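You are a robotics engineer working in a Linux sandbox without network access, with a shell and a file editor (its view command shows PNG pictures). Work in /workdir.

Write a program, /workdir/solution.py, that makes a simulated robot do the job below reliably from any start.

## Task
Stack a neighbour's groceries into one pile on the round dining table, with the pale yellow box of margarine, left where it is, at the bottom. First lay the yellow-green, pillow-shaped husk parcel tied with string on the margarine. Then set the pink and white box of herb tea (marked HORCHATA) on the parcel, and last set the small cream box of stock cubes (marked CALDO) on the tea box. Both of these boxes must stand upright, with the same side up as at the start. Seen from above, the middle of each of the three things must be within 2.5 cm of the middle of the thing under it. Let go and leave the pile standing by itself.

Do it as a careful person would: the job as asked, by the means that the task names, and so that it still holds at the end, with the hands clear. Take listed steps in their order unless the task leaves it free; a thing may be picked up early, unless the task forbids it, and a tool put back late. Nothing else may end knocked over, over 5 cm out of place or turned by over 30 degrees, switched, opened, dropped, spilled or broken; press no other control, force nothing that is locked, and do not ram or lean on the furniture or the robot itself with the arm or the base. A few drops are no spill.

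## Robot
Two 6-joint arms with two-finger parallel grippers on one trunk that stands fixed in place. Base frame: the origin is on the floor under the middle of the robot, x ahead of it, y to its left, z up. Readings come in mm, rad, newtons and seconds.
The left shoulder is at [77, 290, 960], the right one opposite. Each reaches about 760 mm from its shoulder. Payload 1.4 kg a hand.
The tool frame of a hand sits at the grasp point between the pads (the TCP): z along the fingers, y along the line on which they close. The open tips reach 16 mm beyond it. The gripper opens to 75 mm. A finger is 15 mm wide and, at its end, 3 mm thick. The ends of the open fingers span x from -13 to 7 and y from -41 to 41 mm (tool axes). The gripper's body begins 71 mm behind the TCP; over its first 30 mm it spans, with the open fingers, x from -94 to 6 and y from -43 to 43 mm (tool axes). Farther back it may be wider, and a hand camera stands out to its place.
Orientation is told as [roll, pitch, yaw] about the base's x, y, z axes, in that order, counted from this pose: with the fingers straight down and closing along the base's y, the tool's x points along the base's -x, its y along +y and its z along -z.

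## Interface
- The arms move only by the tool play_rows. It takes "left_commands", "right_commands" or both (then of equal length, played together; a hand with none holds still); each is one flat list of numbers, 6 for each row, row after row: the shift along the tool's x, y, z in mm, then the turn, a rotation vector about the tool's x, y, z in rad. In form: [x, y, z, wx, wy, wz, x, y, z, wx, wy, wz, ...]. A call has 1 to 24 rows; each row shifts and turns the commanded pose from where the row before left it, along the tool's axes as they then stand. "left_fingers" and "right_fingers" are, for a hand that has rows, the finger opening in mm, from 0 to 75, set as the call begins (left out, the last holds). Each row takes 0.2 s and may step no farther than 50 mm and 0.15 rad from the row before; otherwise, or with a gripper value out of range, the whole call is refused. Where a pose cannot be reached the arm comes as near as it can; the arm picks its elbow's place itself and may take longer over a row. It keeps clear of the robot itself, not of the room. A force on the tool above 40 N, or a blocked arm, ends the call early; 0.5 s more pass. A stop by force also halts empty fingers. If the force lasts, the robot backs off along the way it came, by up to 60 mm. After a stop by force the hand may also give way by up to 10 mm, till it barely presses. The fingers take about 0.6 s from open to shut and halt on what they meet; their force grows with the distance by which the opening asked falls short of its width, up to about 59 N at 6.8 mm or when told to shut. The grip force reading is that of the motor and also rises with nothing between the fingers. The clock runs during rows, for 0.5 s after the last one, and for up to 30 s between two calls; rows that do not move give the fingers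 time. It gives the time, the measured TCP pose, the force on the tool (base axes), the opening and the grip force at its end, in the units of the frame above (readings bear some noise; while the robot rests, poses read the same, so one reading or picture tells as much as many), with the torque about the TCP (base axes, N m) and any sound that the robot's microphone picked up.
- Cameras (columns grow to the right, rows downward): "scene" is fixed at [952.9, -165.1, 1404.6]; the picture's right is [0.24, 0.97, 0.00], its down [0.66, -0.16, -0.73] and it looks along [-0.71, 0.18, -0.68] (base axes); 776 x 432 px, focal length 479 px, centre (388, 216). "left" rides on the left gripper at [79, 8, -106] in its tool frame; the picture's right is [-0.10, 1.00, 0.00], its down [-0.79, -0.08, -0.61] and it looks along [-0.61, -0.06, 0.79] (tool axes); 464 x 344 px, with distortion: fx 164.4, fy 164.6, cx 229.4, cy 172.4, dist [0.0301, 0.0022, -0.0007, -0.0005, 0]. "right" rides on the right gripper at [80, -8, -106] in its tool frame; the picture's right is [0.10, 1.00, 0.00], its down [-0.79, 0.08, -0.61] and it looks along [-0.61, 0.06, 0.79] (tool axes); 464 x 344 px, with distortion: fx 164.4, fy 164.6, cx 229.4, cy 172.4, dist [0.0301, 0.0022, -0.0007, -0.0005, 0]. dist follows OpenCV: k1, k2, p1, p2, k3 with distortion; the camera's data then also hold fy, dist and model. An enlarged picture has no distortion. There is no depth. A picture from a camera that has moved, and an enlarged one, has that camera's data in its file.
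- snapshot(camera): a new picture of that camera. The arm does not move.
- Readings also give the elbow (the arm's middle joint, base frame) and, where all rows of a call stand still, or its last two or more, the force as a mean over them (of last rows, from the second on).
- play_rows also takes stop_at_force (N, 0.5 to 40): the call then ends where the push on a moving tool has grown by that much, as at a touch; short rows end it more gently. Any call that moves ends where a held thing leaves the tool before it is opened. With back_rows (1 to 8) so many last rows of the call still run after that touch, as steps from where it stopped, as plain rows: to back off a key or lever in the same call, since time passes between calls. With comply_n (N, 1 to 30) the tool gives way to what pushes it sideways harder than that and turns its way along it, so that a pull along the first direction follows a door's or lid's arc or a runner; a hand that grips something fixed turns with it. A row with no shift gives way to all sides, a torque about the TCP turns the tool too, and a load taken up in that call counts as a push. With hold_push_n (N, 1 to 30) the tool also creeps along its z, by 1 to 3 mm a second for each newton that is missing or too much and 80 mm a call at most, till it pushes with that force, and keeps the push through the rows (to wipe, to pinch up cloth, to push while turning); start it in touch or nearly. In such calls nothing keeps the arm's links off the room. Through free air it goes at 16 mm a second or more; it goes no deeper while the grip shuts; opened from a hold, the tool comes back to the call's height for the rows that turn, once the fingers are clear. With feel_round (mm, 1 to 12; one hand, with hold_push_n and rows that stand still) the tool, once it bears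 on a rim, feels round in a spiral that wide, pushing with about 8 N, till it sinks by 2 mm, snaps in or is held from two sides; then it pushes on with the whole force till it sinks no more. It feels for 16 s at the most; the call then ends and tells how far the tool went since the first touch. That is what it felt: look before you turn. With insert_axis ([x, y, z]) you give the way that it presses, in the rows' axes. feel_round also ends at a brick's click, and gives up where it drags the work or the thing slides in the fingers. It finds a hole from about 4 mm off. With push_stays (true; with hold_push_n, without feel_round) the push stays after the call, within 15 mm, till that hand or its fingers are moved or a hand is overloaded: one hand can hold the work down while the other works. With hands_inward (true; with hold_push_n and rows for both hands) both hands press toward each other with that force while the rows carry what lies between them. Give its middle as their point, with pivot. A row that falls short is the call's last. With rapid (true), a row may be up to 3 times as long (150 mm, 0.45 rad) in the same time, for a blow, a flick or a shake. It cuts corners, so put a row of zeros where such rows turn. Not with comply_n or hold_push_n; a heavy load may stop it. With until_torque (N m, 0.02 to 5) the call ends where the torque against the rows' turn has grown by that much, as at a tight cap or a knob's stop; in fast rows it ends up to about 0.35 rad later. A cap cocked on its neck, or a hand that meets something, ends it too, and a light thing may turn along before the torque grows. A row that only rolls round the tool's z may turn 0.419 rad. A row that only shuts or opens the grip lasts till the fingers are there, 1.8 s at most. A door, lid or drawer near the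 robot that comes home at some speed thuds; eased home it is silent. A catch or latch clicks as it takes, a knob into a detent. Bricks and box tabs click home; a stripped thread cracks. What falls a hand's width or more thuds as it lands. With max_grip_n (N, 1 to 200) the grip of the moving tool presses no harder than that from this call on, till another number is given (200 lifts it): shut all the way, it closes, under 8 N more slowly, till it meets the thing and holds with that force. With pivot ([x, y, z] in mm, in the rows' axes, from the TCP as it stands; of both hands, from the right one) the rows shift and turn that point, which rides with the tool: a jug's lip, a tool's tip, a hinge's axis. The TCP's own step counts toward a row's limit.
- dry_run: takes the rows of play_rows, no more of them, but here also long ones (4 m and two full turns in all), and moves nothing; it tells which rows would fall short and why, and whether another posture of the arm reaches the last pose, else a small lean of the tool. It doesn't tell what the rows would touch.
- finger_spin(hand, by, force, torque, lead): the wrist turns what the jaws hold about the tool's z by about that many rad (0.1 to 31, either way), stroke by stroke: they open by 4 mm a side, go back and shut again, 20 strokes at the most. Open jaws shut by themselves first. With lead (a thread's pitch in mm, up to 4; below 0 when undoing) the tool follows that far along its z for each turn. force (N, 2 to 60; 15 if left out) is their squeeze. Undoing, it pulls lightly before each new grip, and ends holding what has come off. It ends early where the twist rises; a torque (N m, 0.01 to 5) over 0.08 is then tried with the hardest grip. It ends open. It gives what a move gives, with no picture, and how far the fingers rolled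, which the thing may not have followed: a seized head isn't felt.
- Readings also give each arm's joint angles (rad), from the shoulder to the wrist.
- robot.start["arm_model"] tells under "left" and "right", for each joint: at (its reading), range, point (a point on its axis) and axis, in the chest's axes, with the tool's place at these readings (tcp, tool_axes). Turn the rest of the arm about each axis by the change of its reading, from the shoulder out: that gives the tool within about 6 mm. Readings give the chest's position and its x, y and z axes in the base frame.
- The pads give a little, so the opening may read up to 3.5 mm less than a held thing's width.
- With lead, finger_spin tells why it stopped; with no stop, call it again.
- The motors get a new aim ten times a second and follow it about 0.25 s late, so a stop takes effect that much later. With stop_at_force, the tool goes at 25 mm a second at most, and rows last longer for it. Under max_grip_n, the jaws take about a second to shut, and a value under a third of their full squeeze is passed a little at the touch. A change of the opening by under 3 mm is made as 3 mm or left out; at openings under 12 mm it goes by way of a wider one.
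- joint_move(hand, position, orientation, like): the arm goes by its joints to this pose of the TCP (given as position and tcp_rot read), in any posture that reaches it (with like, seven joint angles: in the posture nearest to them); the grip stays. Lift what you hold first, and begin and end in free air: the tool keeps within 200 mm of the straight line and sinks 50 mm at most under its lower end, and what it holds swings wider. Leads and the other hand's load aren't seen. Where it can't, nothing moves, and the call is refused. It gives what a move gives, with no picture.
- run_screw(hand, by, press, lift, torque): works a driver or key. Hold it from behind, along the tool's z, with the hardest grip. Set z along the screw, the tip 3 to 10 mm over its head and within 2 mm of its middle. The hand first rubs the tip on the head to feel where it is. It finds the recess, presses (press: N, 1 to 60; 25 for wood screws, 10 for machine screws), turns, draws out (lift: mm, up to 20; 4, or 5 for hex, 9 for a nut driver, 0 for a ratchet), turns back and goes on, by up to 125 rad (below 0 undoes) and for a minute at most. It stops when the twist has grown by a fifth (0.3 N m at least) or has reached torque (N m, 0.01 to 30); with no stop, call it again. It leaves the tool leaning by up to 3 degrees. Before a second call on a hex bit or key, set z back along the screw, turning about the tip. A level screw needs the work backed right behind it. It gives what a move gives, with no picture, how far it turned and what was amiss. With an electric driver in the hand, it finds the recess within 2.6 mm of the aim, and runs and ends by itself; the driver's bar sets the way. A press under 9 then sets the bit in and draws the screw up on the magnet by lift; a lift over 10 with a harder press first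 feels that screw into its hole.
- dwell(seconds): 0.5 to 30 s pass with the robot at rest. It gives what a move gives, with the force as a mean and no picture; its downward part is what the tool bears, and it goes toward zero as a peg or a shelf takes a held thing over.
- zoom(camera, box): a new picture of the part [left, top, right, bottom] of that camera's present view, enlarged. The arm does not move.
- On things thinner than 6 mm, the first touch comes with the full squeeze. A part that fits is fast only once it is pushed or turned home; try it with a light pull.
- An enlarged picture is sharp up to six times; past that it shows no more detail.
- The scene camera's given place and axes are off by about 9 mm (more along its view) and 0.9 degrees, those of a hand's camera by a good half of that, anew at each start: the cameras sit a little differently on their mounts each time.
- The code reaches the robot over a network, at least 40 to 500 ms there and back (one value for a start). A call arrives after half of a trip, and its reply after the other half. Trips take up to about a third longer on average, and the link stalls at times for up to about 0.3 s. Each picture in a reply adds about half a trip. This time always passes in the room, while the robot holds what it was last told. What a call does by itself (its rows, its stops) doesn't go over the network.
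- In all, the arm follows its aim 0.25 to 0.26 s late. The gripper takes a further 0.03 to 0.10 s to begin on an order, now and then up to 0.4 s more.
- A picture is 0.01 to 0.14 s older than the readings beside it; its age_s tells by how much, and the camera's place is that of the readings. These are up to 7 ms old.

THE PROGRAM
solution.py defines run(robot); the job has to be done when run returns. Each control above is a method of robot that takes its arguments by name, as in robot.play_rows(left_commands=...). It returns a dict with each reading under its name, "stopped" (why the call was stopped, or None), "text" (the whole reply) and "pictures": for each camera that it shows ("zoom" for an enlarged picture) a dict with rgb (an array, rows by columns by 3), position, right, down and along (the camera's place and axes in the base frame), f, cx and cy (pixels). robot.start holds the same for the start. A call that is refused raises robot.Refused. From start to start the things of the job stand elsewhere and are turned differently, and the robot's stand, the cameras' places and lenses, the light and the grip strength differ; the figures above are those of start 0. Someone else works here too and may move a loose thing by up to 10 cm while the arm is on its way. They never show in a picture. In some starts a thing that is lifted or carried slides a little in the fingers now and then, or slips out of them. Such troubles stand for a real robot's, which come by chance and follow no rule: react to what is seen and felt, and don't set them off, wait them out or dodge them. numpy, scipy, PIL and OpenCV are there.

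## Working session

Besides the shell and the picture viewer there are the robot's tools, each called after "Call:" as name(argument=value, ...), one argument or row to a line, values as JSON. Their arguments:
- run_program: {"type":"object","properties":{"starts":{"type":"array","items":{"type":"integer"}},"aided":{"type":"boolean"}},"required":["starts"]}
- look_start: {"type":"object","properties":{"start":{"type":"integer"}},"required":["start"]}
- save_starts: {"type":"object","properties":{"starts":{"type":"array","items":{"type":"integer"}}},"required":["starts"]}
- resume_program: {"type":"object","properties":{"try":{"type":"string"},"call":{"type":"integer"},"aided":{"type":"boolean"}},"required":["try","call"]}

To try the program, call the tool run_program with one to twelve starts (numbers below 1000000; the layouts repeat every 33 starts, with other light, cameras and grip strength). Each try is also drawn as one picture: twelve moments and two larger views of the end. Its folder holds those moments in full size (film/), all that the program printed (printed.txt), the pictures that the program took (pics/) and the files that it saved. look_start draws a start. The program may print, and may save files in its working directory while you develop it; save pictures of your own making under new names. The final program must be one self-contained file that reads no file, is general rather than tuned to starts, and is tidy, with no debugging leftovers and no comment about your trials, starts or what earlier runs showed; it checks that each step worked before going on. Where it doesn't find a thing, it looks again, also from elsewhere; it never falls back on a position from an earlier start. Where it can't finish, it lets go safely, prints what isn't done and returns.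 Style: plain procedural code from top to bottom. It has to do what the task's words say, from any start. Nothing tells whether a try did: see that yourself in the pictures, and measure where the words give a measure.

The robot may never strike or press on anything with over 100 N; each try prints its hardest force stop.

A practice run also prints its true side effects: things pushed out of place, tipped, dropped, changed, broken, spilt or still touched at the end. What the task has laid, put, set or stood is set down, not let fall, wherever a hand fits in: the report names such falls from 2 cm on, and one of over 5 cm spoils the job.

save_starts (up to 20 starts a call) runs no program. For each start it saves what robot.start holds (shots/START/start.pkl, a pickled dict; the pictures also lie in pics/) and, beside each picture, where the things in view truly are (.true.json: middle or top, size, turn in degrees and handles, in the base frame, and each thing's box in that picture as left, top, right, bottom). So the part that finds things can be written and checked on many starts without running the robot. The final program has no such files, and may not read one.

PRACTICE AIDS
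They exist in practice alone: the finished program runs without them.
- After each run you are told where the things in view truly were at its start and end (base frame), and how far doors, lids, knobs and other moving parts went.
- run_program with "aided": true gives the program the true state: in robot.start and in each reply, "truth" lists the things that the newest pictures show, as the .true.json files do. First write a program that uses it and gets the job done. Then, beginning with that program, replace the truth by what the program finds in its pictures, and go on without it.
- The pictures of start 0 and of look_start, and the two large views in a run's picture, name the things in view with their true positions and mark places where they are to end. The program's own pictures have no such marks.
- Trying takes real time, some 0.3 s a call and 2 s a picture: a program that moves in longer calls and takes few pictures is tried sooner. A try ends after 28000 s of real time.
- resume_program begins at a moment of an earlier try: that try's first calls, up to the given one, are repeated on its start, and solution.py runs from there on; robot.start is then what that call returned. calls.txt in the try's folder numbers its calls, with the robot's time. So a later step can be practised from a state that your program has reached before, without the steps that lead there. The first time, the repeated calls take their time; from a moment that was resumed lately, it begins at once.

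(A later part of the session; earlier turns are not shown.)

```bash
cd /workdir; cat src/c_vision.py src/d_find.py
```

```text
# ---------------------------------------------------------------- pictures

def make_view(picture, pose=None):
    """A picture with its camera's pose and its edge directions at three degrees of blur."""
    if pose is None:
        pose = frame(np.column_stack([picture[a] for a in ("right", "down", "along")]), picture["position"])
    rgb = cv2.GaussianBlur(np.asarray(picture["rgb"], np.float32), (0, 0), 0.8)
    logs = np.log(rgb + 25)
    gx, gy = (cv2.Sobel(logs, cv2.CV_32F, *order, scale=1 / 8) for order in ((1, 0), (0, 1)))
    xx, yy, xy = (gx * gx).mean(2), (gy * gy).mean(2), (gx * gy).mean(2)
    field = np.dstack([xx - yy, 2 * xy]) / (xx + yy + 0.018 ** 2)[..., None]
    return {"pose": pose, "rgb": rgb, "lens": picture.get("dist"),
            "focal": np.array([picture["f"], picture.get("fy", picture["f"])]),
            "centre": np.array([picture["cx"], picture["cy"]]) - 0.5,
            "cast": np.median(np.log((rgb + 8) / (rgb[..., 1:2] + 8)), axis=(0, 1)),
            "glare": cv2.erode(rgb.min(2), np.ones((3, 3))) > 240,
            "fields": [cv2.GaussianBlur(field, (0, 0), blur) for blur in (0.6, 1.5, 3.0)]}


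def pixels(view, points):
    """Picture coordinates of points given in the camera's frame; far outside if behind it."""
    ahead = points[..., 2] > 0.3 * np.hypot(points[..., 0], points[..., 1]) + 1
    x, y = (np.where(ahead, points[..., i] / np.maximum(points[..., 2], 1), 9) for i in (0, 1))
    if view["lens"] is not None:
        k1, k2, p1, p2, k3 = view["lens"]
        r2 = x * x + y * y
        gain = 1 + r2 * (k1 + r2 * (k2 + r2 * k3))
        x, y = (x * gain + 2 * p1 * x * y + p2 * (r2 + 2 * x * x),
                y * gain + 2 * p2 * x * y + p1 * (r2 + 2 * y * y))
    return np.stack([x, y], -1) * view["focal"] + view["centre"]


def in_picture(view, spots, border=3):
    rows, columns = view["rgb"].shape[:2]
    return ((spots > border) & (spots < np.array([columns, rows]) - 1 - border)).all(-1)


def sample(image, spots):
    rows, columns = image.shape[:2]
    at = np.clip(np.rint(spots), 0, [columns - 1, rows - 1]).astype(int)
    return image[at[..., 1], at[..., 0]]


def edge_match(view, points, tangents, blur):
    """How well the picture shows an edge of the right direction at each point (camera's frame)."""
    spots = pixels(view, points)
    along = unit(pixels(view, points + tangents) - spots)
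    field = sample(view["fields"][blur], spots)
    match = field[..., 0] * (along[..., 1] ** 2 - along[..., 0] ** 2) - 2 * field[..., 1] * along.prod(-1)
    return np.where(in_picture(view, spots), match, 0)


def nearest_edges(view, points, tangents, reach):
    """For each point: the strongest edge nearby, its normal and how clear it is."""
    spots = pixels(view, points)
    along = unit(pixels(view, points + tangents) - spots)
    normal = along[:, ::-1] * [1, -1]
    offsets = np.arange(-reach - 1, reach + 1.1, 0.5)
    profile = 0
    for side in (-1.5, 0, 1.5):
        grid = ((spots + side * along)[:, None] + offsets[:, None] * normal[:, None]).astype(np.float32)
        profile = profile + cv2.remap(view["rgb"], grid, None, cv2.INTER_LINEAR,
                                      borderMode=cv2.BORDER_REPLICATE) / 3
    change = np.linalg.norm(profile[:, 2:] - profile[:, :-2], axis=2) / np.sqrt(3)
    peak = (change[:, 1:-1] >= change[:, :-2]) & (change[:, 1:-1] > change[:, 2:])
    clear = change[:, 1:-1] / (change[:, 1:-1] + 1.5 + 0.04 * profile[:, 2:-2].mean(2))
    merit = peak * clear ** 2 * np.exp(-0.5 * (offsets[2:-2] / reach) ** 2)
    index, best = np.arange(len(spots)), merit.argmax(1)
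    before, top, after = (change[index, best + k] for k in range(3))
    shift = offsets[2:-2][best] + np.clip(0.25 * (after - before) / (2 * top - before - after + 1e-6), -0.3, 0.3)
    return spots + shift[:, None] * normal, normal, merit[index, best] * in_picture(view, spots)


# ---------------------------------------------------------------- outlines and their fit

def outline(name, eye, spacing):
    """Points and tangents along a thing's edges, and which of them face an eye in its frame."""
    radius = ROUNDING[name]
    half = np.array(SIZE[name]) / 2 - radius
    points, tangents, first, second = [], [], [], []
    for axis, a, b in itertools.product(range(3), (-1, 1), (-1, 1)):
        along, one, other = np.roll(np.eye(3), -axis, 0) * [[1], [a], [b]]
        count = max(1, int(round(2 * half[axis] / spacing)))
        for share in (np.arange(count) + 0.5) / count * 2 - 1:
            points.append((share * along + one + other) * half)
            tangents.append(along)
            first.append(one)
            second.append(other)
    points, tangents, first, second = map(np.array, (points, tangents, first, second))
    sight = eye[..., None, :] - points
    faces = [(sight * normal).sum(-1) > radius for normal in (first, second)]
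    if radius == 0:
        return np.broadcast_to(points, sight.shape), tangents, faces[0] | faces[1]
    outward = unit(np.cross(tangents, sight))
    outward *= np.sign((outward * (first + second)).sum(-1, keepdims=True))
    return points + radius * outward, tangents, faces[0] ^ faces[1]


def corner_arcs(name, eye):
    """Points and tangents, a millimetre apart, where an eye sees the rim of a thing's rounded corners."""
    radius = ROUNDING[name]
    centres = corners(np.array(SIZE[name]) - 2 * radius)[:, None]
    sight, angles = unit(eye - centres), np.arange(0, 2 * np.pi, 1 / radius)[:, None]
    across = unit(np.cross(sight, UP))
    outward = np.cos(angles) * across + np.sin(angles) * np.cross(sight, across)
    on_corner = (outward * centres > 0).all(-1)
    return (centres + radius * outward)[on_corner], np.cross(sight, outward)[on_corner]


def solid(name, pose):
    return place(pose, corners(np.array(SIZE[name]) - 0.4 * ROUNDING[name] + 1.5))


def visible_outline(view, name, pose, solids):
    """The part of a thing's outline that a view can show, evenly spread in it, and its share of the whole."""
    eye, seen = view["pose"][:3, 3], inv(view["pose"]) @ pose
    points, tangents, facing = outline(name, inv(seen)[:3, 3], 1.0)
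    points, tangents = points[facing], tangents[facing]
    if ROUNDING[name]:
        points, tangents = map(np.concatenate, zip((points, tangents), corner_arcs(name, inv(seen)[:3, 3])))
    spots = pixels(view, place(seen, points))
    lengths = np.linalg.norm(pixels(view, place(seen, points + tangents)) - spots, axis=1)
    shown = in_picture(view, spots) & ~hidden(eye, place(pose, points), solids)
    keep = shown & (np.diff(np.cumsum(lengths) // 3, prepend=0) > 0)
    return points[keep], tangents[keep], shown.mean() if keep.sum() >= 12 else 0.0


def search_shift(view, points, tangents, pivot, spread, effort):
    """The few best distinct steps about a pivot that bring an outline onto the picture's edges."""
    rng = np.random.default_rng(0)
    chosen = rng.permutation(len(points))[:140]
    points, tangents = place(inv(pivot), points[chosen]), rotate(inv(pivot), tangents[chosen])
    to_camera, spread = inv(view["pose"]) @ pivot, np.array(spread, float)

    def merit(draws, blur):
        T = (to_camera @ nudge(draws * spread)).astype(np.float32)
        match = edge_match(view, place(T, points.astype(np.float32)), rotate(T, tangents.astype(np.float32)), blur)
        return match.mean(1) - 0.004 / (1 + blur) * (draws ** 2).sum(1)

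    def image_of(draws):
        return pixels(view, place(to_camera @ nudge(draws * spread), points[:30]))

    draws = rng.normal(size=(effort, 6)) * rng.uniform(0.3, 1.3, (effort, 1))
    draws = draws[np.argsort(-merit(draws, 2))[:400]]
    images, seeds = image_of(draws), []
    for i in range(len(draws)):
        if len(seeds) < 2 + effort // 600 and all(np.abs(images[i] - images[j]).mean() > 3 for j in seeds):
            seeds.append(i)
    draws = draws[seeds]
    pixels_per_unit = np.abs(image_of(np.eye(6) * 0.1) - image_of(np.zeros((1, 6)))).mean((1, 2)) * 10
    for blur, stride in ((2, 2.5), (2, 1.8), (1, 1.4), (1, 1.0), (1, 0.7), (0, 0.5), (0, 0.35)):
        width = np.minimum(stride / (pixels_per_unit + 1e-6), 0.25 * stride)
        trials = draws[:, None] + rng.normal(size=(len(draws), 100, 6)) * width * (np.arange(100) > 0)[:, None]
        merits = merit(trials.reshape(-1, 6), blur).reshape(len(draws), -1)
        draws = trials[np.arange(len(draws)), merits.argmax(1)]
    return draws[np.argsort(-merits.max(1))[:1 + effort // 2000]] * spread


def refine(view, bodies, pivot, spread, start):
    """Fit bodies (pose, points, tangents, slack) to the edges, by a common step and one each."""
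    sigma = np.concatenate([spread] + [body[3] for body in bodies]).astype(float)
    free = sigma > 0
    to_camera, from_pivot = inv(view["pose"]), inv(pivot)

    def poses_for(x):
        steps = np.zeros(len(sigma))
        steps[free] = x * sigma[free]
        moves = nudge(steps.reshape(-1, 6))
        return pivot @ moves[0] @ from_pivot, [body[0] @ move for body, move in zip(bodies, moves[1:])]

    def in_camera(x, part=1):
        common, poses = poses_for(x)
        carry = place if part == 1 else rotate
        return np.concatenate([carry(to_camera @ common @ pose, body[part]) for body, pose in zip(bodies, poses)])

    x = np.r_[start, np.zeros(6 * len(bodies))][free] / sigma[free]
    for reach in (4.0, 3.0, 2.0, 1.5):
        spots, normals, weights = nearest_edges(view, in_camera(x), in_camera(x, 2), reach)

        def misfit(x):
            gaps = ((pixels(view, in_camera(x)) - spots) * normals).sum(1) / (0.3 * reach)
            return np.r_[0.15 * reach * np.sign(gaps) * np.sqrt(weights * np.log1p(gaps ** 2)), x]

        x = least_squares(misfit, x, max_nfev=6).x
    match = edge_match(view, in_camera(x), in_camera(x, 2), 0)
    match[sample(view["glare"], pixels(view, in_camera(x)))] = 0.45
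    parts = np.split(match, np.cumsum([len(body[1]) for body in bodies])[:-1])
    common, poses = poses_for(x)
    return {"common": common, "poses": poses, "support": [part.mean() for part in parts],
            "merit": match.mean() - 0.002 * x @ x}


def align(view, bodies, pivot, spread, effort=6000):
    """Search widely, refine the best guesses and return the best fit."""
    points = np.concatenate([place(body[0], body[1]) for body in bodies])
    tangents = np.concatenate([rotate(body[0], body[2]) for body in bodies])
    starts = search_shift(view, points, tangents, pivot, spread, effort)
    return max((refine(view, bodies, pivot, spread, start) for start in starts), key=lambda fit: fit["merit"])



# ---------------------------------------------------------------- finding things anywhere in a picture

def colour_misfit(view, name, pose, solids):
    """How far the yellowness and redness of the faces shown of a thing are from its own; 0 to 1."""
    eye, size = view["pose"][:3, 3], np.array(SIZE[name])
    inside = np.array(list(itertools.product(np.linspace(-0.4, 0.4, 9), repeat=2)))
    points = []
    for axis, side in itertools.product(range(3), (-1, 1)):
        face = place(pose, np.roll(np.c_[np.full(len(inside), side / 2), inside], axis, 1) * size)
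        if unit(eye - face.mean(0)) @ pose[:3, axis] * side > 0.2:
            points.append(face)
    points = np.concatenate(points)
    spots = pixels(view, place(inv(view["pose"]), points))
    colours = sample(view["rgb"], spots[in_picture(view, spots) & ~hidden(eye, points, solids)])
    colours = colours[colours.max(1) < 250]
    if len(colours) < 10:
        return 0.1
    red, green, blue = (np.log(colours + 8) - view["cast"]).mean(0)
    usual, scatter = TINT[name]
    deviation = np.linalg.norm((np.array([green - blue, red - green]) - usual) / scatter)
    return min(1.0, 0.12 * max(0.0, deviation - 1.7))


def print_match(view, name, pose, solids):
    """How well the faces that a view shows of a box bear out its print; about zero if it can't tell."""
    eye, match = view["pose"][:3, 3], 0.0
    along, up = (part.ravel() for part in np.meshgrid(np.linspace(-0.3, 0.3, 12), np.linspace(-0.42, 0.42, 22)))
    for (axis, side), profile in PRINT.items():
        points = place(pose, np.insert(np.c_[along, up], axis, side / 2, 1) * SIZE[name])
        spots = pixels(view, place(inv(view["pose"]), points))
        facing = unit(eye - points.mean(0)) @ pose[:3, axis] * side
        if facing > 0.25 and in_picture(view, spots).all() and not hidden(eye, points, solids).any():
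            seen = detrend(-np.log(sample(view["rgb"], spots)[:, 1] + 25).reshape(len(profile), -1).mean(1))
            printed = unit(detrend([float(digit) for digit in profile]))
            match += facing * (seen @ printed / np.hypot(np.linalg.norm(seen), 0.02) - 0.35)
    return match


def print_matches(view, name, pose, solids):
    """The match of a box's print as it is posed and with top and bottom swapped, whichever side is its front."""
    return [max(print_match(view, name, pose @ frame(flip @ turn("z", yaw)), solids) for yaw in (0, 180))
            for flip in RESTS[::3]]


def brighter_than(view, share):
    brightness = cv2.dilate(view["rgb"].max(2), np.ones((3, 3)))
    return brightness > share * np.percentile(brightness, 99.5)


def guesses(view, name, rest, spots, solids, count):
    """The likeliest poses of a thing that lies turned by rest with its foot on one of the spots."""
    eye, to_camera = view["pose"][:3, 3], inv(view["pose"])
    size, bright = np.abs(rest) @ SIZE[name], brighter_than(view, 0.5)
    tops = spots + size[2] * UP
    shown = pixels(view, place(to_camera, tops))
    tops = tops[sample(bright, shown) & in_picture(view, shown)]
    tops = tops[~hidden(eye, tops, solids)]
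    if len(tops) == 0:
        return []
    blur = 1 if view["focal"][0] < 0.9 * np.linalg.norm(tops.mean(0) - eye) else 2
    face = np.array(list(itertools.product((-0.3, 0.3), (-0.25, 0.25), (0,)))) * size
    poses, merits = [], []
    for yaw in np.arange(0, 180, 7.5):
        R = turn("z", yaw)
        filled = sample(bright, pixels(view, place(to_camera, tops[:, None] + face @ R.T))).mean(1)
        T = frame(R @ rest, tops[filled > 0.7] - size[2] / 2 * UP)
        seen = (to_camera @ T).astype(np.float32)
        points, tangents, facing = outline(name, inv(seen)[:, :3, 3], 18.0)
        used = facing.any(0)
        match = edge_match(view, place(seen, points[:, used]), rotate(seen, tangents[used]), blur)
        poses.append(T)
        merits.append((match * facing[:, used]).sum(1) / facing.sum(1))
    poses, merits, best = np.concatenate(poses), np.concatenate(merits), []
    while len(best) < count and (merits > 0.1).any():
        best.append(poses[merits.argmax()])
        merits[np.linalg.norm(poses[:, :2, 3] - best[-1][:2, 3], axis=1) < 15] = 0
    return best


def grid(middle, reach, step):
    """Level points within reach of a middle."""
    offsets = np.stack(np.meshgrid(*2 * [np.arange(-reach, reach + 1, step)], 0.0), -1).reshape(-1, 3)
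    return middle + offsets[np.linalg.norm(offsets, axis=1) <= reach]


def search(view, name, rest, table, things, solids):
    """The best match for a thing that lies turned by rest on the table or on another thing: (likeness, pose)."""
    floors = [(table, 10)]
    floors += [(grid([*pose[:2, 3], top_of(other, pose)], 48, 4), 2) for other, pose in things.items()]
    best = 0.0, None
    for spots, count in floors:
        for other, pose in things.items():
            spots = spots[box_distance(spots + 14 * UP, pose, SIZE[other]) > 12]
        for pose in guesses(view, name, rest, spots, solids, count):
            points, tangents, share = visible_outline(view, name, pose, solids)
            if share < 0.3 or colour_misfit(view, name, pose, solids) > 0.5:
                continue
            fit = align(view, [(pose, points, tangents, np.zeros(6))], frame(p=pose[:3, 3]), [3, 3, 0, 0, 0, 3], 300)
            pose = fit["common"] @ pose
            likeness = fit["support"][0] - colour_misfit(view, name, pose, solids) - 0.15 * (1 - share)
            inside = place(pose, 0.8 * surface(name))
            if likeness > best[0] and all(box_distance(inside, things[o], SIZE[o]).min() > 0 for o in things):
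                best = likeness, pose
    return best


def covered_by(view, solids):
    """The pixels that convex solids cover, with a margin."""
    mask = np.zeros(view["rgb"].shape[:2], np.uint8)
    for vertices in solids:
        spots = pixels(view, place(inv(view["pose"]), vertices))
        cv2.fillConvexPoly(mask, cv2.convexHull(spots.astype(np.int32)), 1)
    return cv2.dilate(mask, np.ones((11, 11))) > 0


def find_table(view, things, covered):
    """The middle and the radius of the round table's top, from its rim."""
    known, to_camera = np.array([pose[:3, 3] for pose in things.values()]), inv(view["pose"])
    spokes, best = turn("z", np.arange(0, 360, 2.0)[:, None]), []
    for radius in TABLE_RADIUS + np.arange(-24, 25, 8):
        middles = grid([*known.mean(0)[:2], TABLE_Z], radius, 8)
        middles = middles[(np.linalg.norm(middles[:, None] - known, axis=2) < radius - 10).all(1)]
        rims = place(to_camera, middles[:, None] + radius * spokes[:, :, 0])
        spots = pixels(view, rims)
        shown = in_picture(view, spots) & ~sample(covered, spots)
        merits = ((edge_match(view, rims, rotate(to_camera, spokes[:, :, 1]), 2) - 0.12) * shown).sum(1)
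        best.append((merits.max(), middles[merits.argmax()], radius))
    return max(best, key=lambda fit: fit[0])[1:]
```

```bash
cd /workdir; cat src/e_move.py src/f_sight.py src/g_survey.py
```

```text
# ---------------------------------------------------------------- moving

class Setback(Exception):
    """A step did not go as planned."""


def take_readings(job, reply):
    for hand, arm in job["arms"].items():
        arm.update(read=read_pose(reply, hand), opening=reply[hand + "_gripper_width"], borne=reply[hand + "_ft_force"][2])


def tool_pose(arm):
    """Where the tool truly is: its reading, corrected by what its camera saw last."""
    return frame(arm["twist"] @ arm["read"][:3, :3], arm["read"][:3, 3] + arm["shift"])


def as_read(arm, tool):
    return frame(arm["twist"].T @ tool[..., :3, :3], tool[..., :3, 3] - arm["shift"])


def play(job, arm, rows, **options):
    try:
        reply = job["robot"].play_rows(**{arm["hand"] + "_commands": np.ravel(rows).tolist()}, **options)
    except job["robot"].Refused as refusal:
        raise Setback(f"a move was refused: {refusal}")
    take_readings(job, reply)
    if arm["holds"] and arm["opening"] < width_in(arm["holds"], arm["grip"]) - 10:
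        name, arm["holds"] = arm["holds"], None
        raise Setback(f"the {name} slipped out of the fingers")
    if reply["stopped"]:
        raise Setback(f"the {arm['hand']} arm was stopped: {reply['stopped']}")


def set_fingers(job, arm, opening, **options):
    play(job, arm, np.zeros((3, 6)), **{arm["hand"] + "_fingers": float(opening)}, **options)


def follow(job, arm, waypoints, stride):
    """Move through poses by at most stride mm a row, starting and ending gently; stop if the arm strays."""
    path = [arm["read"]] + [as_read(arm, pose) for pose in waypoints]
    legs = [step_of(inv(a) @ b) for a, b in zip(path, path[1:])]
    marks = np.cumsum([0] + [max(np.linalg.norm(leg[:3]), 5 * np.linalg.norm(leg[3:]), 1e-3) for leg in legs])
    count = int(marks[-1] / stride) + 3
    ramp = np.minimum(np.minimum(np.arange(1, count + 1), np.arange(count, 0, -1)), 3)
    poses = [path[0]]
    for mark in np.cumsum(ramp) / ramp.sum() * marks[-1]:
        i = min(np.searchsorted(marks, mark), len(legs)) - 1
        poses.append(path[i] @ nudge(legs[i] * (mark - marks[i]) / (marks[i + 1] - marks[i])))
    rows = np.array([step_of(inv(a) @ b) for a, b in zip(poses, poses[1:])]) * np.repeat([1, np.pi / 180], 3)
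    for part in np.array_split(np.arange(count), count // 23 + 1):
        play(job, arm, np.r_[rows[part], np.zeros((1, 6))])
        if distance(arm["read"], poses[part[-1] + 1]) > 18:
            return


def settle(job, arm, goal, tolerance, tries=4):
    """Go straight to a pose and correct what the soft joints leave over; returns the distance left."""
    for _ in range(tries):
        left = step_of(inv(tool_pose(arm)) @ goal)
        if np.linalg.norm(left[:3]) < tolerance and np.linalg.norm(left[3:]) < tolerance:
            break
        follow(job, arm, [goal], 12)
    return distance(goal, tool_pose(arm))


def swing_terms(arm, tool):
    """A tool pose as its swing about the arm's base, its radius, height, and yaw, pitch and roll."""
    x, y = tool[:2, 3] - arm["base"][:2]
    swing = np.degrees(np.arctan2(y, x))
    attitude = Rotation.from_matrix(turn("z", -swing) @ tool[:3, :3] @ FINGERS_DOWN)
    return np.array([swing, np.hypot(x, y), tool[2, 3], *attitude.as_euler("ZYX", degrees=True)])


def swept_poses(arm, start, goal, detours):
    """Poses on a swing from start to goal; a detour is (share of the way, lift, pull inward, tilt outward)."""
    first, last = swing_terms(arm, start), swing_terms(arm, goal)
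    terms = first + detours[:, :1] * (last - first)
    swings = turn("z", terms[:, :1])
    positions = (arm["base"] * [1, 1, 0] + swings[:, :, 0] * (terms[:, 1:2] - detours[:, 2:3])
                 + UP * (terms[:, 2:3] + detours[:, 1:2]))
    return frame(swings @ turn("y", -detours[:, 3:]) @ turn("ZYX", terms[:, 3:]) @ FINGERS_DOWN, positions)


def route(arm, goal, things):
    """A short way to a pose, or to just above it, within reach and clear of everything: poses, room at each."""
    start, balls = tool_pose(arm), hand_balls(arm["opening"])
    if arm["holds"]:
        balls = np.r_[balls, load_balls(arm["holds"], arm["grip"])]
    way = np.abs(swing_terms(arm, goal) - swing_terms(arm, start)) / [3.5, 30, 30, 12, 12, 12]
    axes = np.linspace(0, 1, int(way.max()) + 2), np.arange(0, 230, 15), np.arange(-30, 91, 30), np.arange(0, 37, 12)
    detours = np.stack(np.meshgrid(*axes, indexing="ij"), -1)
    nodes, detours = np.arange(detours[..., 0].size).reshape(detours.shape[:-1]), detours.reshape(-1, 4)
    poses = swept_poses(arm, start, goal, detours)
    room, margin = clearance(poses, balls, things), reach_margin(arm, as_read(arm, poses))
    risk = 100 * shortfall(room, TRAVEL_GAP) ** 2 + 100 * shortfall(margin, 25) ** 2
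    marks = np.c_[poses[:, :3, 3], 100 * poses[:, :3, 2], 60 * poses[:, :3, 1]]
    sides = ((slice(None), slice(None)), (slice(1, None), slice(-1)), (slice(-1), slice(1, None)))
    a, b = np.hstack([[nodes[part].ravel() for part in zip(*step)] for step in itertools.product(sides, repeat=4)])
    weights = (np.linalg.norm(marks[a] - marks[b], axis=1) + 0.1) * (1 + (risk[a] + risk[b]) / 2)
    costs, before = dijkstra(coo_matrix((weights, (a, b))), indices=nodes[0, 0, 1, 0], return_predecessors=True)
    ends = nodes[-1, :, 1, 0]
    path = [ends[(axes[1] + 10 * risk[ends]).argmin()]]
    while before[path[0]] >= 0:
        path.insert(0, before[path[0]])
    if room[path].min() < min(room[path[0]], 8) - 5 or margin[path].min() < min(margin[path[0]], 0) - 5:
        raise Setback(f"the {arm['hand']} arm has no clear way")
    detours = detours[path]
    detours[1:-1] = (detours[:-2] + 2 * detours[1:-1] + detours[2:]) / 4
    return swept_poses(arm, start, goal, detours), room[path]


def travel(job, arm, goal):
    """Take the hand and its load to a pose, or as near above it as is safe; it first gets clear."""
    for _ in range(3):
        poses, room = route(arm, goal, job["things"])
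        clear = (room > 0.6 * TRAVEL_GAP).argmax()
        if 0 < clear < len(poses) - 1:
            follow(job, arm, poses[1:clear + 1], 12)
            if settle(job, arm, poses[clear], 10, 2) > 20:
                continue
        follow(job, arm, poses[min(clear + 1, len(poses) - 1):], 22 if arm["holds"] else 30)
        if distance(tool_pose(arm), poses[-1]) < 30:
            settle(job, arm, poses[-1], 8, 3)
            return
    raise Setback(f"the {arm['hand']} arm did not get where it should")


def park(job, arm, swing):
    """Hold a hand high and near its shoulder, swung outward by so many degrees."""
    R = turn("z", swing if arm["hand"] == "left" else -swing)
    goal = frame(R @ turn("y", -12) @ FINGERS_DOWN, arm["base"] + R @ [250, 0, 40])
    if np.abs(goal - tool_pose(arm)).max() > 30:
        travel(job, arm, goal)


# ---------------------------------------------------------------- the hand cameras

def hand_view(job, arm):
    """A new picture of a hand's camera; it also tells the tool's present reading."""
    view = make_view(job["robot"].snapshot(camera=arm["hand"])["pictures"][arm["hand"]])
    arm["read"] = view["pose"] @ inv(arm["nominal"])
    view["pose"], arm["view"] = tool_pose(arm) @ arm["mount"], view
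    return view


def calibrate_mount(arm, view):
    """Find how a camera sits on its hand from where it sees the open fingers."""
    points, tangents = [], []
    for a, b in zip(FINGER_EDGE, FINGER_EDGE[1:]):
        count = max(2, int(np.linalg.norm(b - a) / 2))
        points += [a + (i + 0.5) / count * (b - a) for i in range(count)]
        tangents += [unit(b - a)] * count
    fingers = [np.r_[part, np.multiply(part, [1, -1, 1])] for part in (points, tangents)]
    fit = align(dict(view, pose=arm["nominal"]), [(np.eye(4), *fingers, np.zeros(6))], arm["nominal"],
                [4, 4, 5, 0.35, 0.35, 0.35])
    arm["mount"] = inv(fit["common"]) @ arm["nominal"]


def hand_and_load(arm, tool):
    load = [solid(arm["holds"], tool @ arm["grip"])] if arm["holds"] else []
    return hand_solids(tool, arm["opening"]) + load


def bodies_in(view, job, solids, least_share):
    """The known things that a view shows enough of, with how far each may be from its pose."""
    things, bodies = job["things"], {}
    for name, pose in things.items():
        others = [solid(other, things[other]) for other in things if other != name]
        points, tangents, share = visible_outline(view, name, pose, solids + others)
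        if share > least_share:
            upright = np.abs(pose[2, :3])
            bodies[name] = pose, points, tangents, job["doubt"][name] * np.r_[1 - upright, 0.6 * upright].round(2)
    return bodies


def locate_hand(job, arm, view, spreads):
    """Where a hand must be for its camera to see the things as it does, and each one's fit and pose."""
    tool = tool_pose(arm)
    for shift, twist in spreads:
        view["pose"] = tool @ arm["mount"]
        bodies = bodies_in(view, job, hand_and_load(arm, tool), 0.15)
        if not bodies:
            return tool, {}, {}
        fit = align(view, list(bodies.values()), frame(p=tool[:3, 3]), [shift] * 3 + [twist] * 3, 3000 + 600 * shift)
        tool = inv(fit["common"]) @ tool
    return tool, dict(zip(bodies, fit["support"])), dict(zip(bodies, fit["poses"]))


def locate_load(arm, view):
    """Find how the held thing lies in the fingers now; it may have slid down or swung between them."""
    view, fingers = dict(view, pose=arm["mount"]), hand_solids(np.eye(4), arm["opening"])
    results = [(FAIR_FIT, arm["grip"])]
    for slide, swing in ((0, 2), (0, 6), (8, 5), (16, 5), (24, 5)):
        grip, support = frame(p=-slide * tool_pose(arm)[2, :3]) @ arm["grip"], 0.0
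        for spread in ([2.5, 0.7, 2.5, 0.7, swing, 0.7], [1, 0.5, 1, 0.5, 1, 0.5]):
            points, tangents, share = visible_outline(view, arm["holds"], grip, fingers)
            if share > 0:
                fit = align(view, [(grip, points, tangents, np.zeros(6))], np.eye(4), spread, 1500)
                grip, support = fit["common"] @ grip, fit["support"][0]
        change = np.linalg.norm(step_of(grip @ inv(arm["grip"])))
        results.append((support - 0.01 * min(change, 8) - 0.002 * change, grip))
    support, arm["grip"] = max(results, key=lambda result: result[0])
    return support


def look(job, arm, spreads, name, least):
    """Correct a hand's reading by its camera; False if the named thing should show but fits too poorly.

    A poor fit is checked with a second picture.
    """
    for _ in range(2):
        view = hand_view(job, arm)
        if arm["holds"]:
            locate_load(arm, view)
        tool, fits, poses = locate_hand(job, arm, view, spreads)
        as_expected = fits.get(name, 1.0) > least
        if as_expected and max(fits.values(), default=0) > max(least, FAIR_FIT):
            arm["twist"], arm["shift"] = tool[:3, :3] @ arm["read"][:3, :3].T, (tool - arm["read"])[:3, 3]
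            view["pose"] = tool @ arm["mount"]
            for other in fits:
                if fits[other] > GOOD_FIT:
                    job["things"][other], job["doubt"][other] = poses[other], SURE
            break
    return as_expected


# ---------------------------------------------------------------- the scene camera

def scene_view(job, around=None):
    """A new picture of the scene camera, enlarged round the given points if there are any."""
    robot, picture = job["robot"], None
    if around is not None:
        spots = pixels(job["scene"], place(inv(job["scene"]["pose"]), around))
        rows, columns = job["scene"]["rgb"].shape[:2]
        box = np.clip(np.r_[spots.min(0), spots.max(0)], 0, [columns, rows, columns, rows]).astype(int)
        if (box[2:] - box[:2]).min() > 30:
            picture = robot.zoom(camera="scene", box=box.tolist())["pictures"]["zoom"]
    view = make_view(picture or robot.snapshot(camera="scene")["pictures"]["scene"])
    view["pose"] = job["scene_error"] @ view["pose"]
    view["cast"] = job["scene"]["cast"]
    return view


def both_arms(job):
    return [part for arm in job["arms"].values() for part in arm_solids(arm, tool_pose(arm), arm["opening"])]


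def carried_by(things, name):
    """The things that rest on a thing."""
    return [other for other, pose in things.items()
            if abs(foot_of(other, pose) - top_of(name, things[name])) < 8
            and box_distance(pose[:3, 3] * [1, 1, 0] + things[name][2, 3] * UP, things[name], SIZE[name]) < 10]


def read_print(job, view, name, solids):
    """Add what a view shows to the evidence for which side of a box is its top, and swap it if need be."""
    things = job["things"]
    if name in BOXES:
        cover = solids + [solid(other, pose) for other, pose in things.items() if other != name]
        evidence = job["top_seen"][name] - np.diff(print_matches(view, name, things[name], cover))[0]
        job["top_seen"][name] = abs(evidence)
        if evidence < 0:
            things[name] = things[name] @ frame(RESTS[3])


def confirm(job, view, spread):
    """Fit the known things to a scene picture, and count those as lost that are plainly not there."""
    things, doubt, checked, solids = job["things"], job["doubt"], job["checked"], both_arms(job)
    for name, (pose, points, tangents, _) in bodies_in(view, job, solids, 0.3).items():
        if doubt[name] > SURE:
            fit = align(view, [(pose, points, tangents, np.zeros(6))], frame(p=pose[:3, 3]),
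                        doubt[name] * np.array([1, 1, 0, 0, 0, 0.6]), 2000)
            if fit["support"][0] > FAIR_FIT:
                things[name] = fit["common"] @ pose
    for _ in range(2):
        bodies = bodies_in(view, job, solids, 0.3)
        if not bodies:
            return
        fit = refine(view, list(bodies.values()), view["pose"], spread, np.zeros(6))
        if max(fit["support"]) > GOOD_FIT:
            view["pose"] = inv(fit["common"]) @ view["pose"]
            job["scene_error"] = inv(fit["common"]) @ job["scene_error"]
            things.update(zip(bodies, fit["poses"]))
    support = dict(zip(bodies, fit["support"]))
    for name in sorted(things, key=lambda name: -things[name][2, 3]):
        above = carried_by(things, name)
        if support.get(name, 0) > GOOD_FIT or checked.intersection(above):
            checked.add(name)
            doubt[name] = SURE
            read_print(job, view, name, solids)
        elif name in support and name not in checked and not above:
            job["lost"][name] = things.pop(name)


def find_missing(job, view, solids, least_likeness):
    """Search a picture for the things whose place isn't known; the two boxes may have fallen over."""
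    things = job["things"]
    for name in [name for name in ("parcel", "margarine", "tea", "cubes") if name not in things]:
        cover, best = solids + [solid(other, pose) for other, pose in things.items()], least_likeness
        for rest in RESTS[:3 if name in BOXES else 1]:
            if best < 0.85:
                likeness, pose = search(view, name, rest, job["floor"], things, cover)
                if likeness > least_likeness and name in BOXES:
                    likeness += 0.25 * max(print_matches(view, name, pose, cover)) - 0.08 * (not is_upright(pose))
                if likeness > best:
                    best, found = likeness, pose
        if best > least_likeness:
            things[name], job["doubt"][name], job["top_seen"][name] = found, UNSURE, 0.15 * is_upright(found)


def scan_scene(job):
    """Check the things, lost ones too, in the scene camera's pictures, and search for those still missing."""
    things = job["things"]

    def close_up(margin):
        if not things:
            return scene_view(job)
        return scene_view(job, np.concatenate([place(things[name], corners(np.add(SIZE[name], [margin, margin, 20])))
                                               for name in things]))

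    steady, unknown = [1, 1, 1, 0.1, 0.1, 0.1], [9, 9, 14, 0.6, 0.6, 0.6]
    recalled = {name: pose for name, pose in job["lost"].items() if name not in things}
    things.update(recalled)
    job["doubt"].update(dict.fromkeys(recalled, UNSURE))
    if things:
        confirm(job, close_up(50), steady)
    for name in set(recalled) - job["checked"]:
        things.pop(name, None)
    for margin, least_likeness in ((None, 0.66), (260, 0.55), (None, 0.55)):
        if len(things) < len(PILE):
            view, known = close_up(margin) if margin else scene_view(job), len(things)
            find_missing(job, view, both_arms(job), least_likeness)
            if len(things) > known:
                confirm(job, close_up(50), steady if job["scene_set"] else unknown)
    job["scene_set"] |= len(things) > 2


def survey(job):
    """Look, from one lookout after the other, until every thing's place is known for sure."""
    def in_doubt():
        return [name for name in PILE if name not in job["things"] or job["doubt"][name] > SURE]

    job["checked"].clear()
    for swings in LOOKOUTS:
        for swing, hand in sorted(zip(swings, HANDS), reverse=True):
            park(job, job["arms"][hand], swing)
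        scan_scene(job)
        for swing, arm in zip(swings, job["arms"].values()):
            if swing < 0 and in_doubt():
                look(job, arm, WIDE, None, GOOD_FIT)
                find_missing(job, hand_view(job, arm), hand_and_load(arm, tool_pose(arm)), 0.55)
        if not in_doubt():
            return


def free_spots(job):
    """Points on bare parts of the table, well inside its rim and apart from the things."""
    view, things = scene_view(job), job["things"]
    covered = covered_by(view, both_arms(job))
    if not job["table"]:
        job["table"] = find_table(view, things, covered)
    middle, radius = job["table"]
    job["floor"] = job["floor"][np.linalg.norm(job["floor"] - middle, axis=1) < radius + 10]
    spots = grid(middle, radius - 85, 15)
    around = pixels(view, place(inv(view["pose"]), spots[:, None] + grid(np.zeros(3), 75, 15)))
    usable = (in_picture(view, around) & ~sample(covered | brighter_than(view, 0.55), around)).mean(1) > 0.95
    for name, pose in things.items():
        usable &= box_distance(spots, pose, SIZE[name]) > 85
    spots, chosen = spots[usable], []
    while len(spots) and len(chosen) < 10:
        chosen.append(spots[np.linalg.norm(spots - WORK_AREA + [80, 0, 0], axis=1).argmin()])
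        spots = spots[np.linalg.norm(spots - chosen[-1], axis=1) > 55]
    return chosen
```

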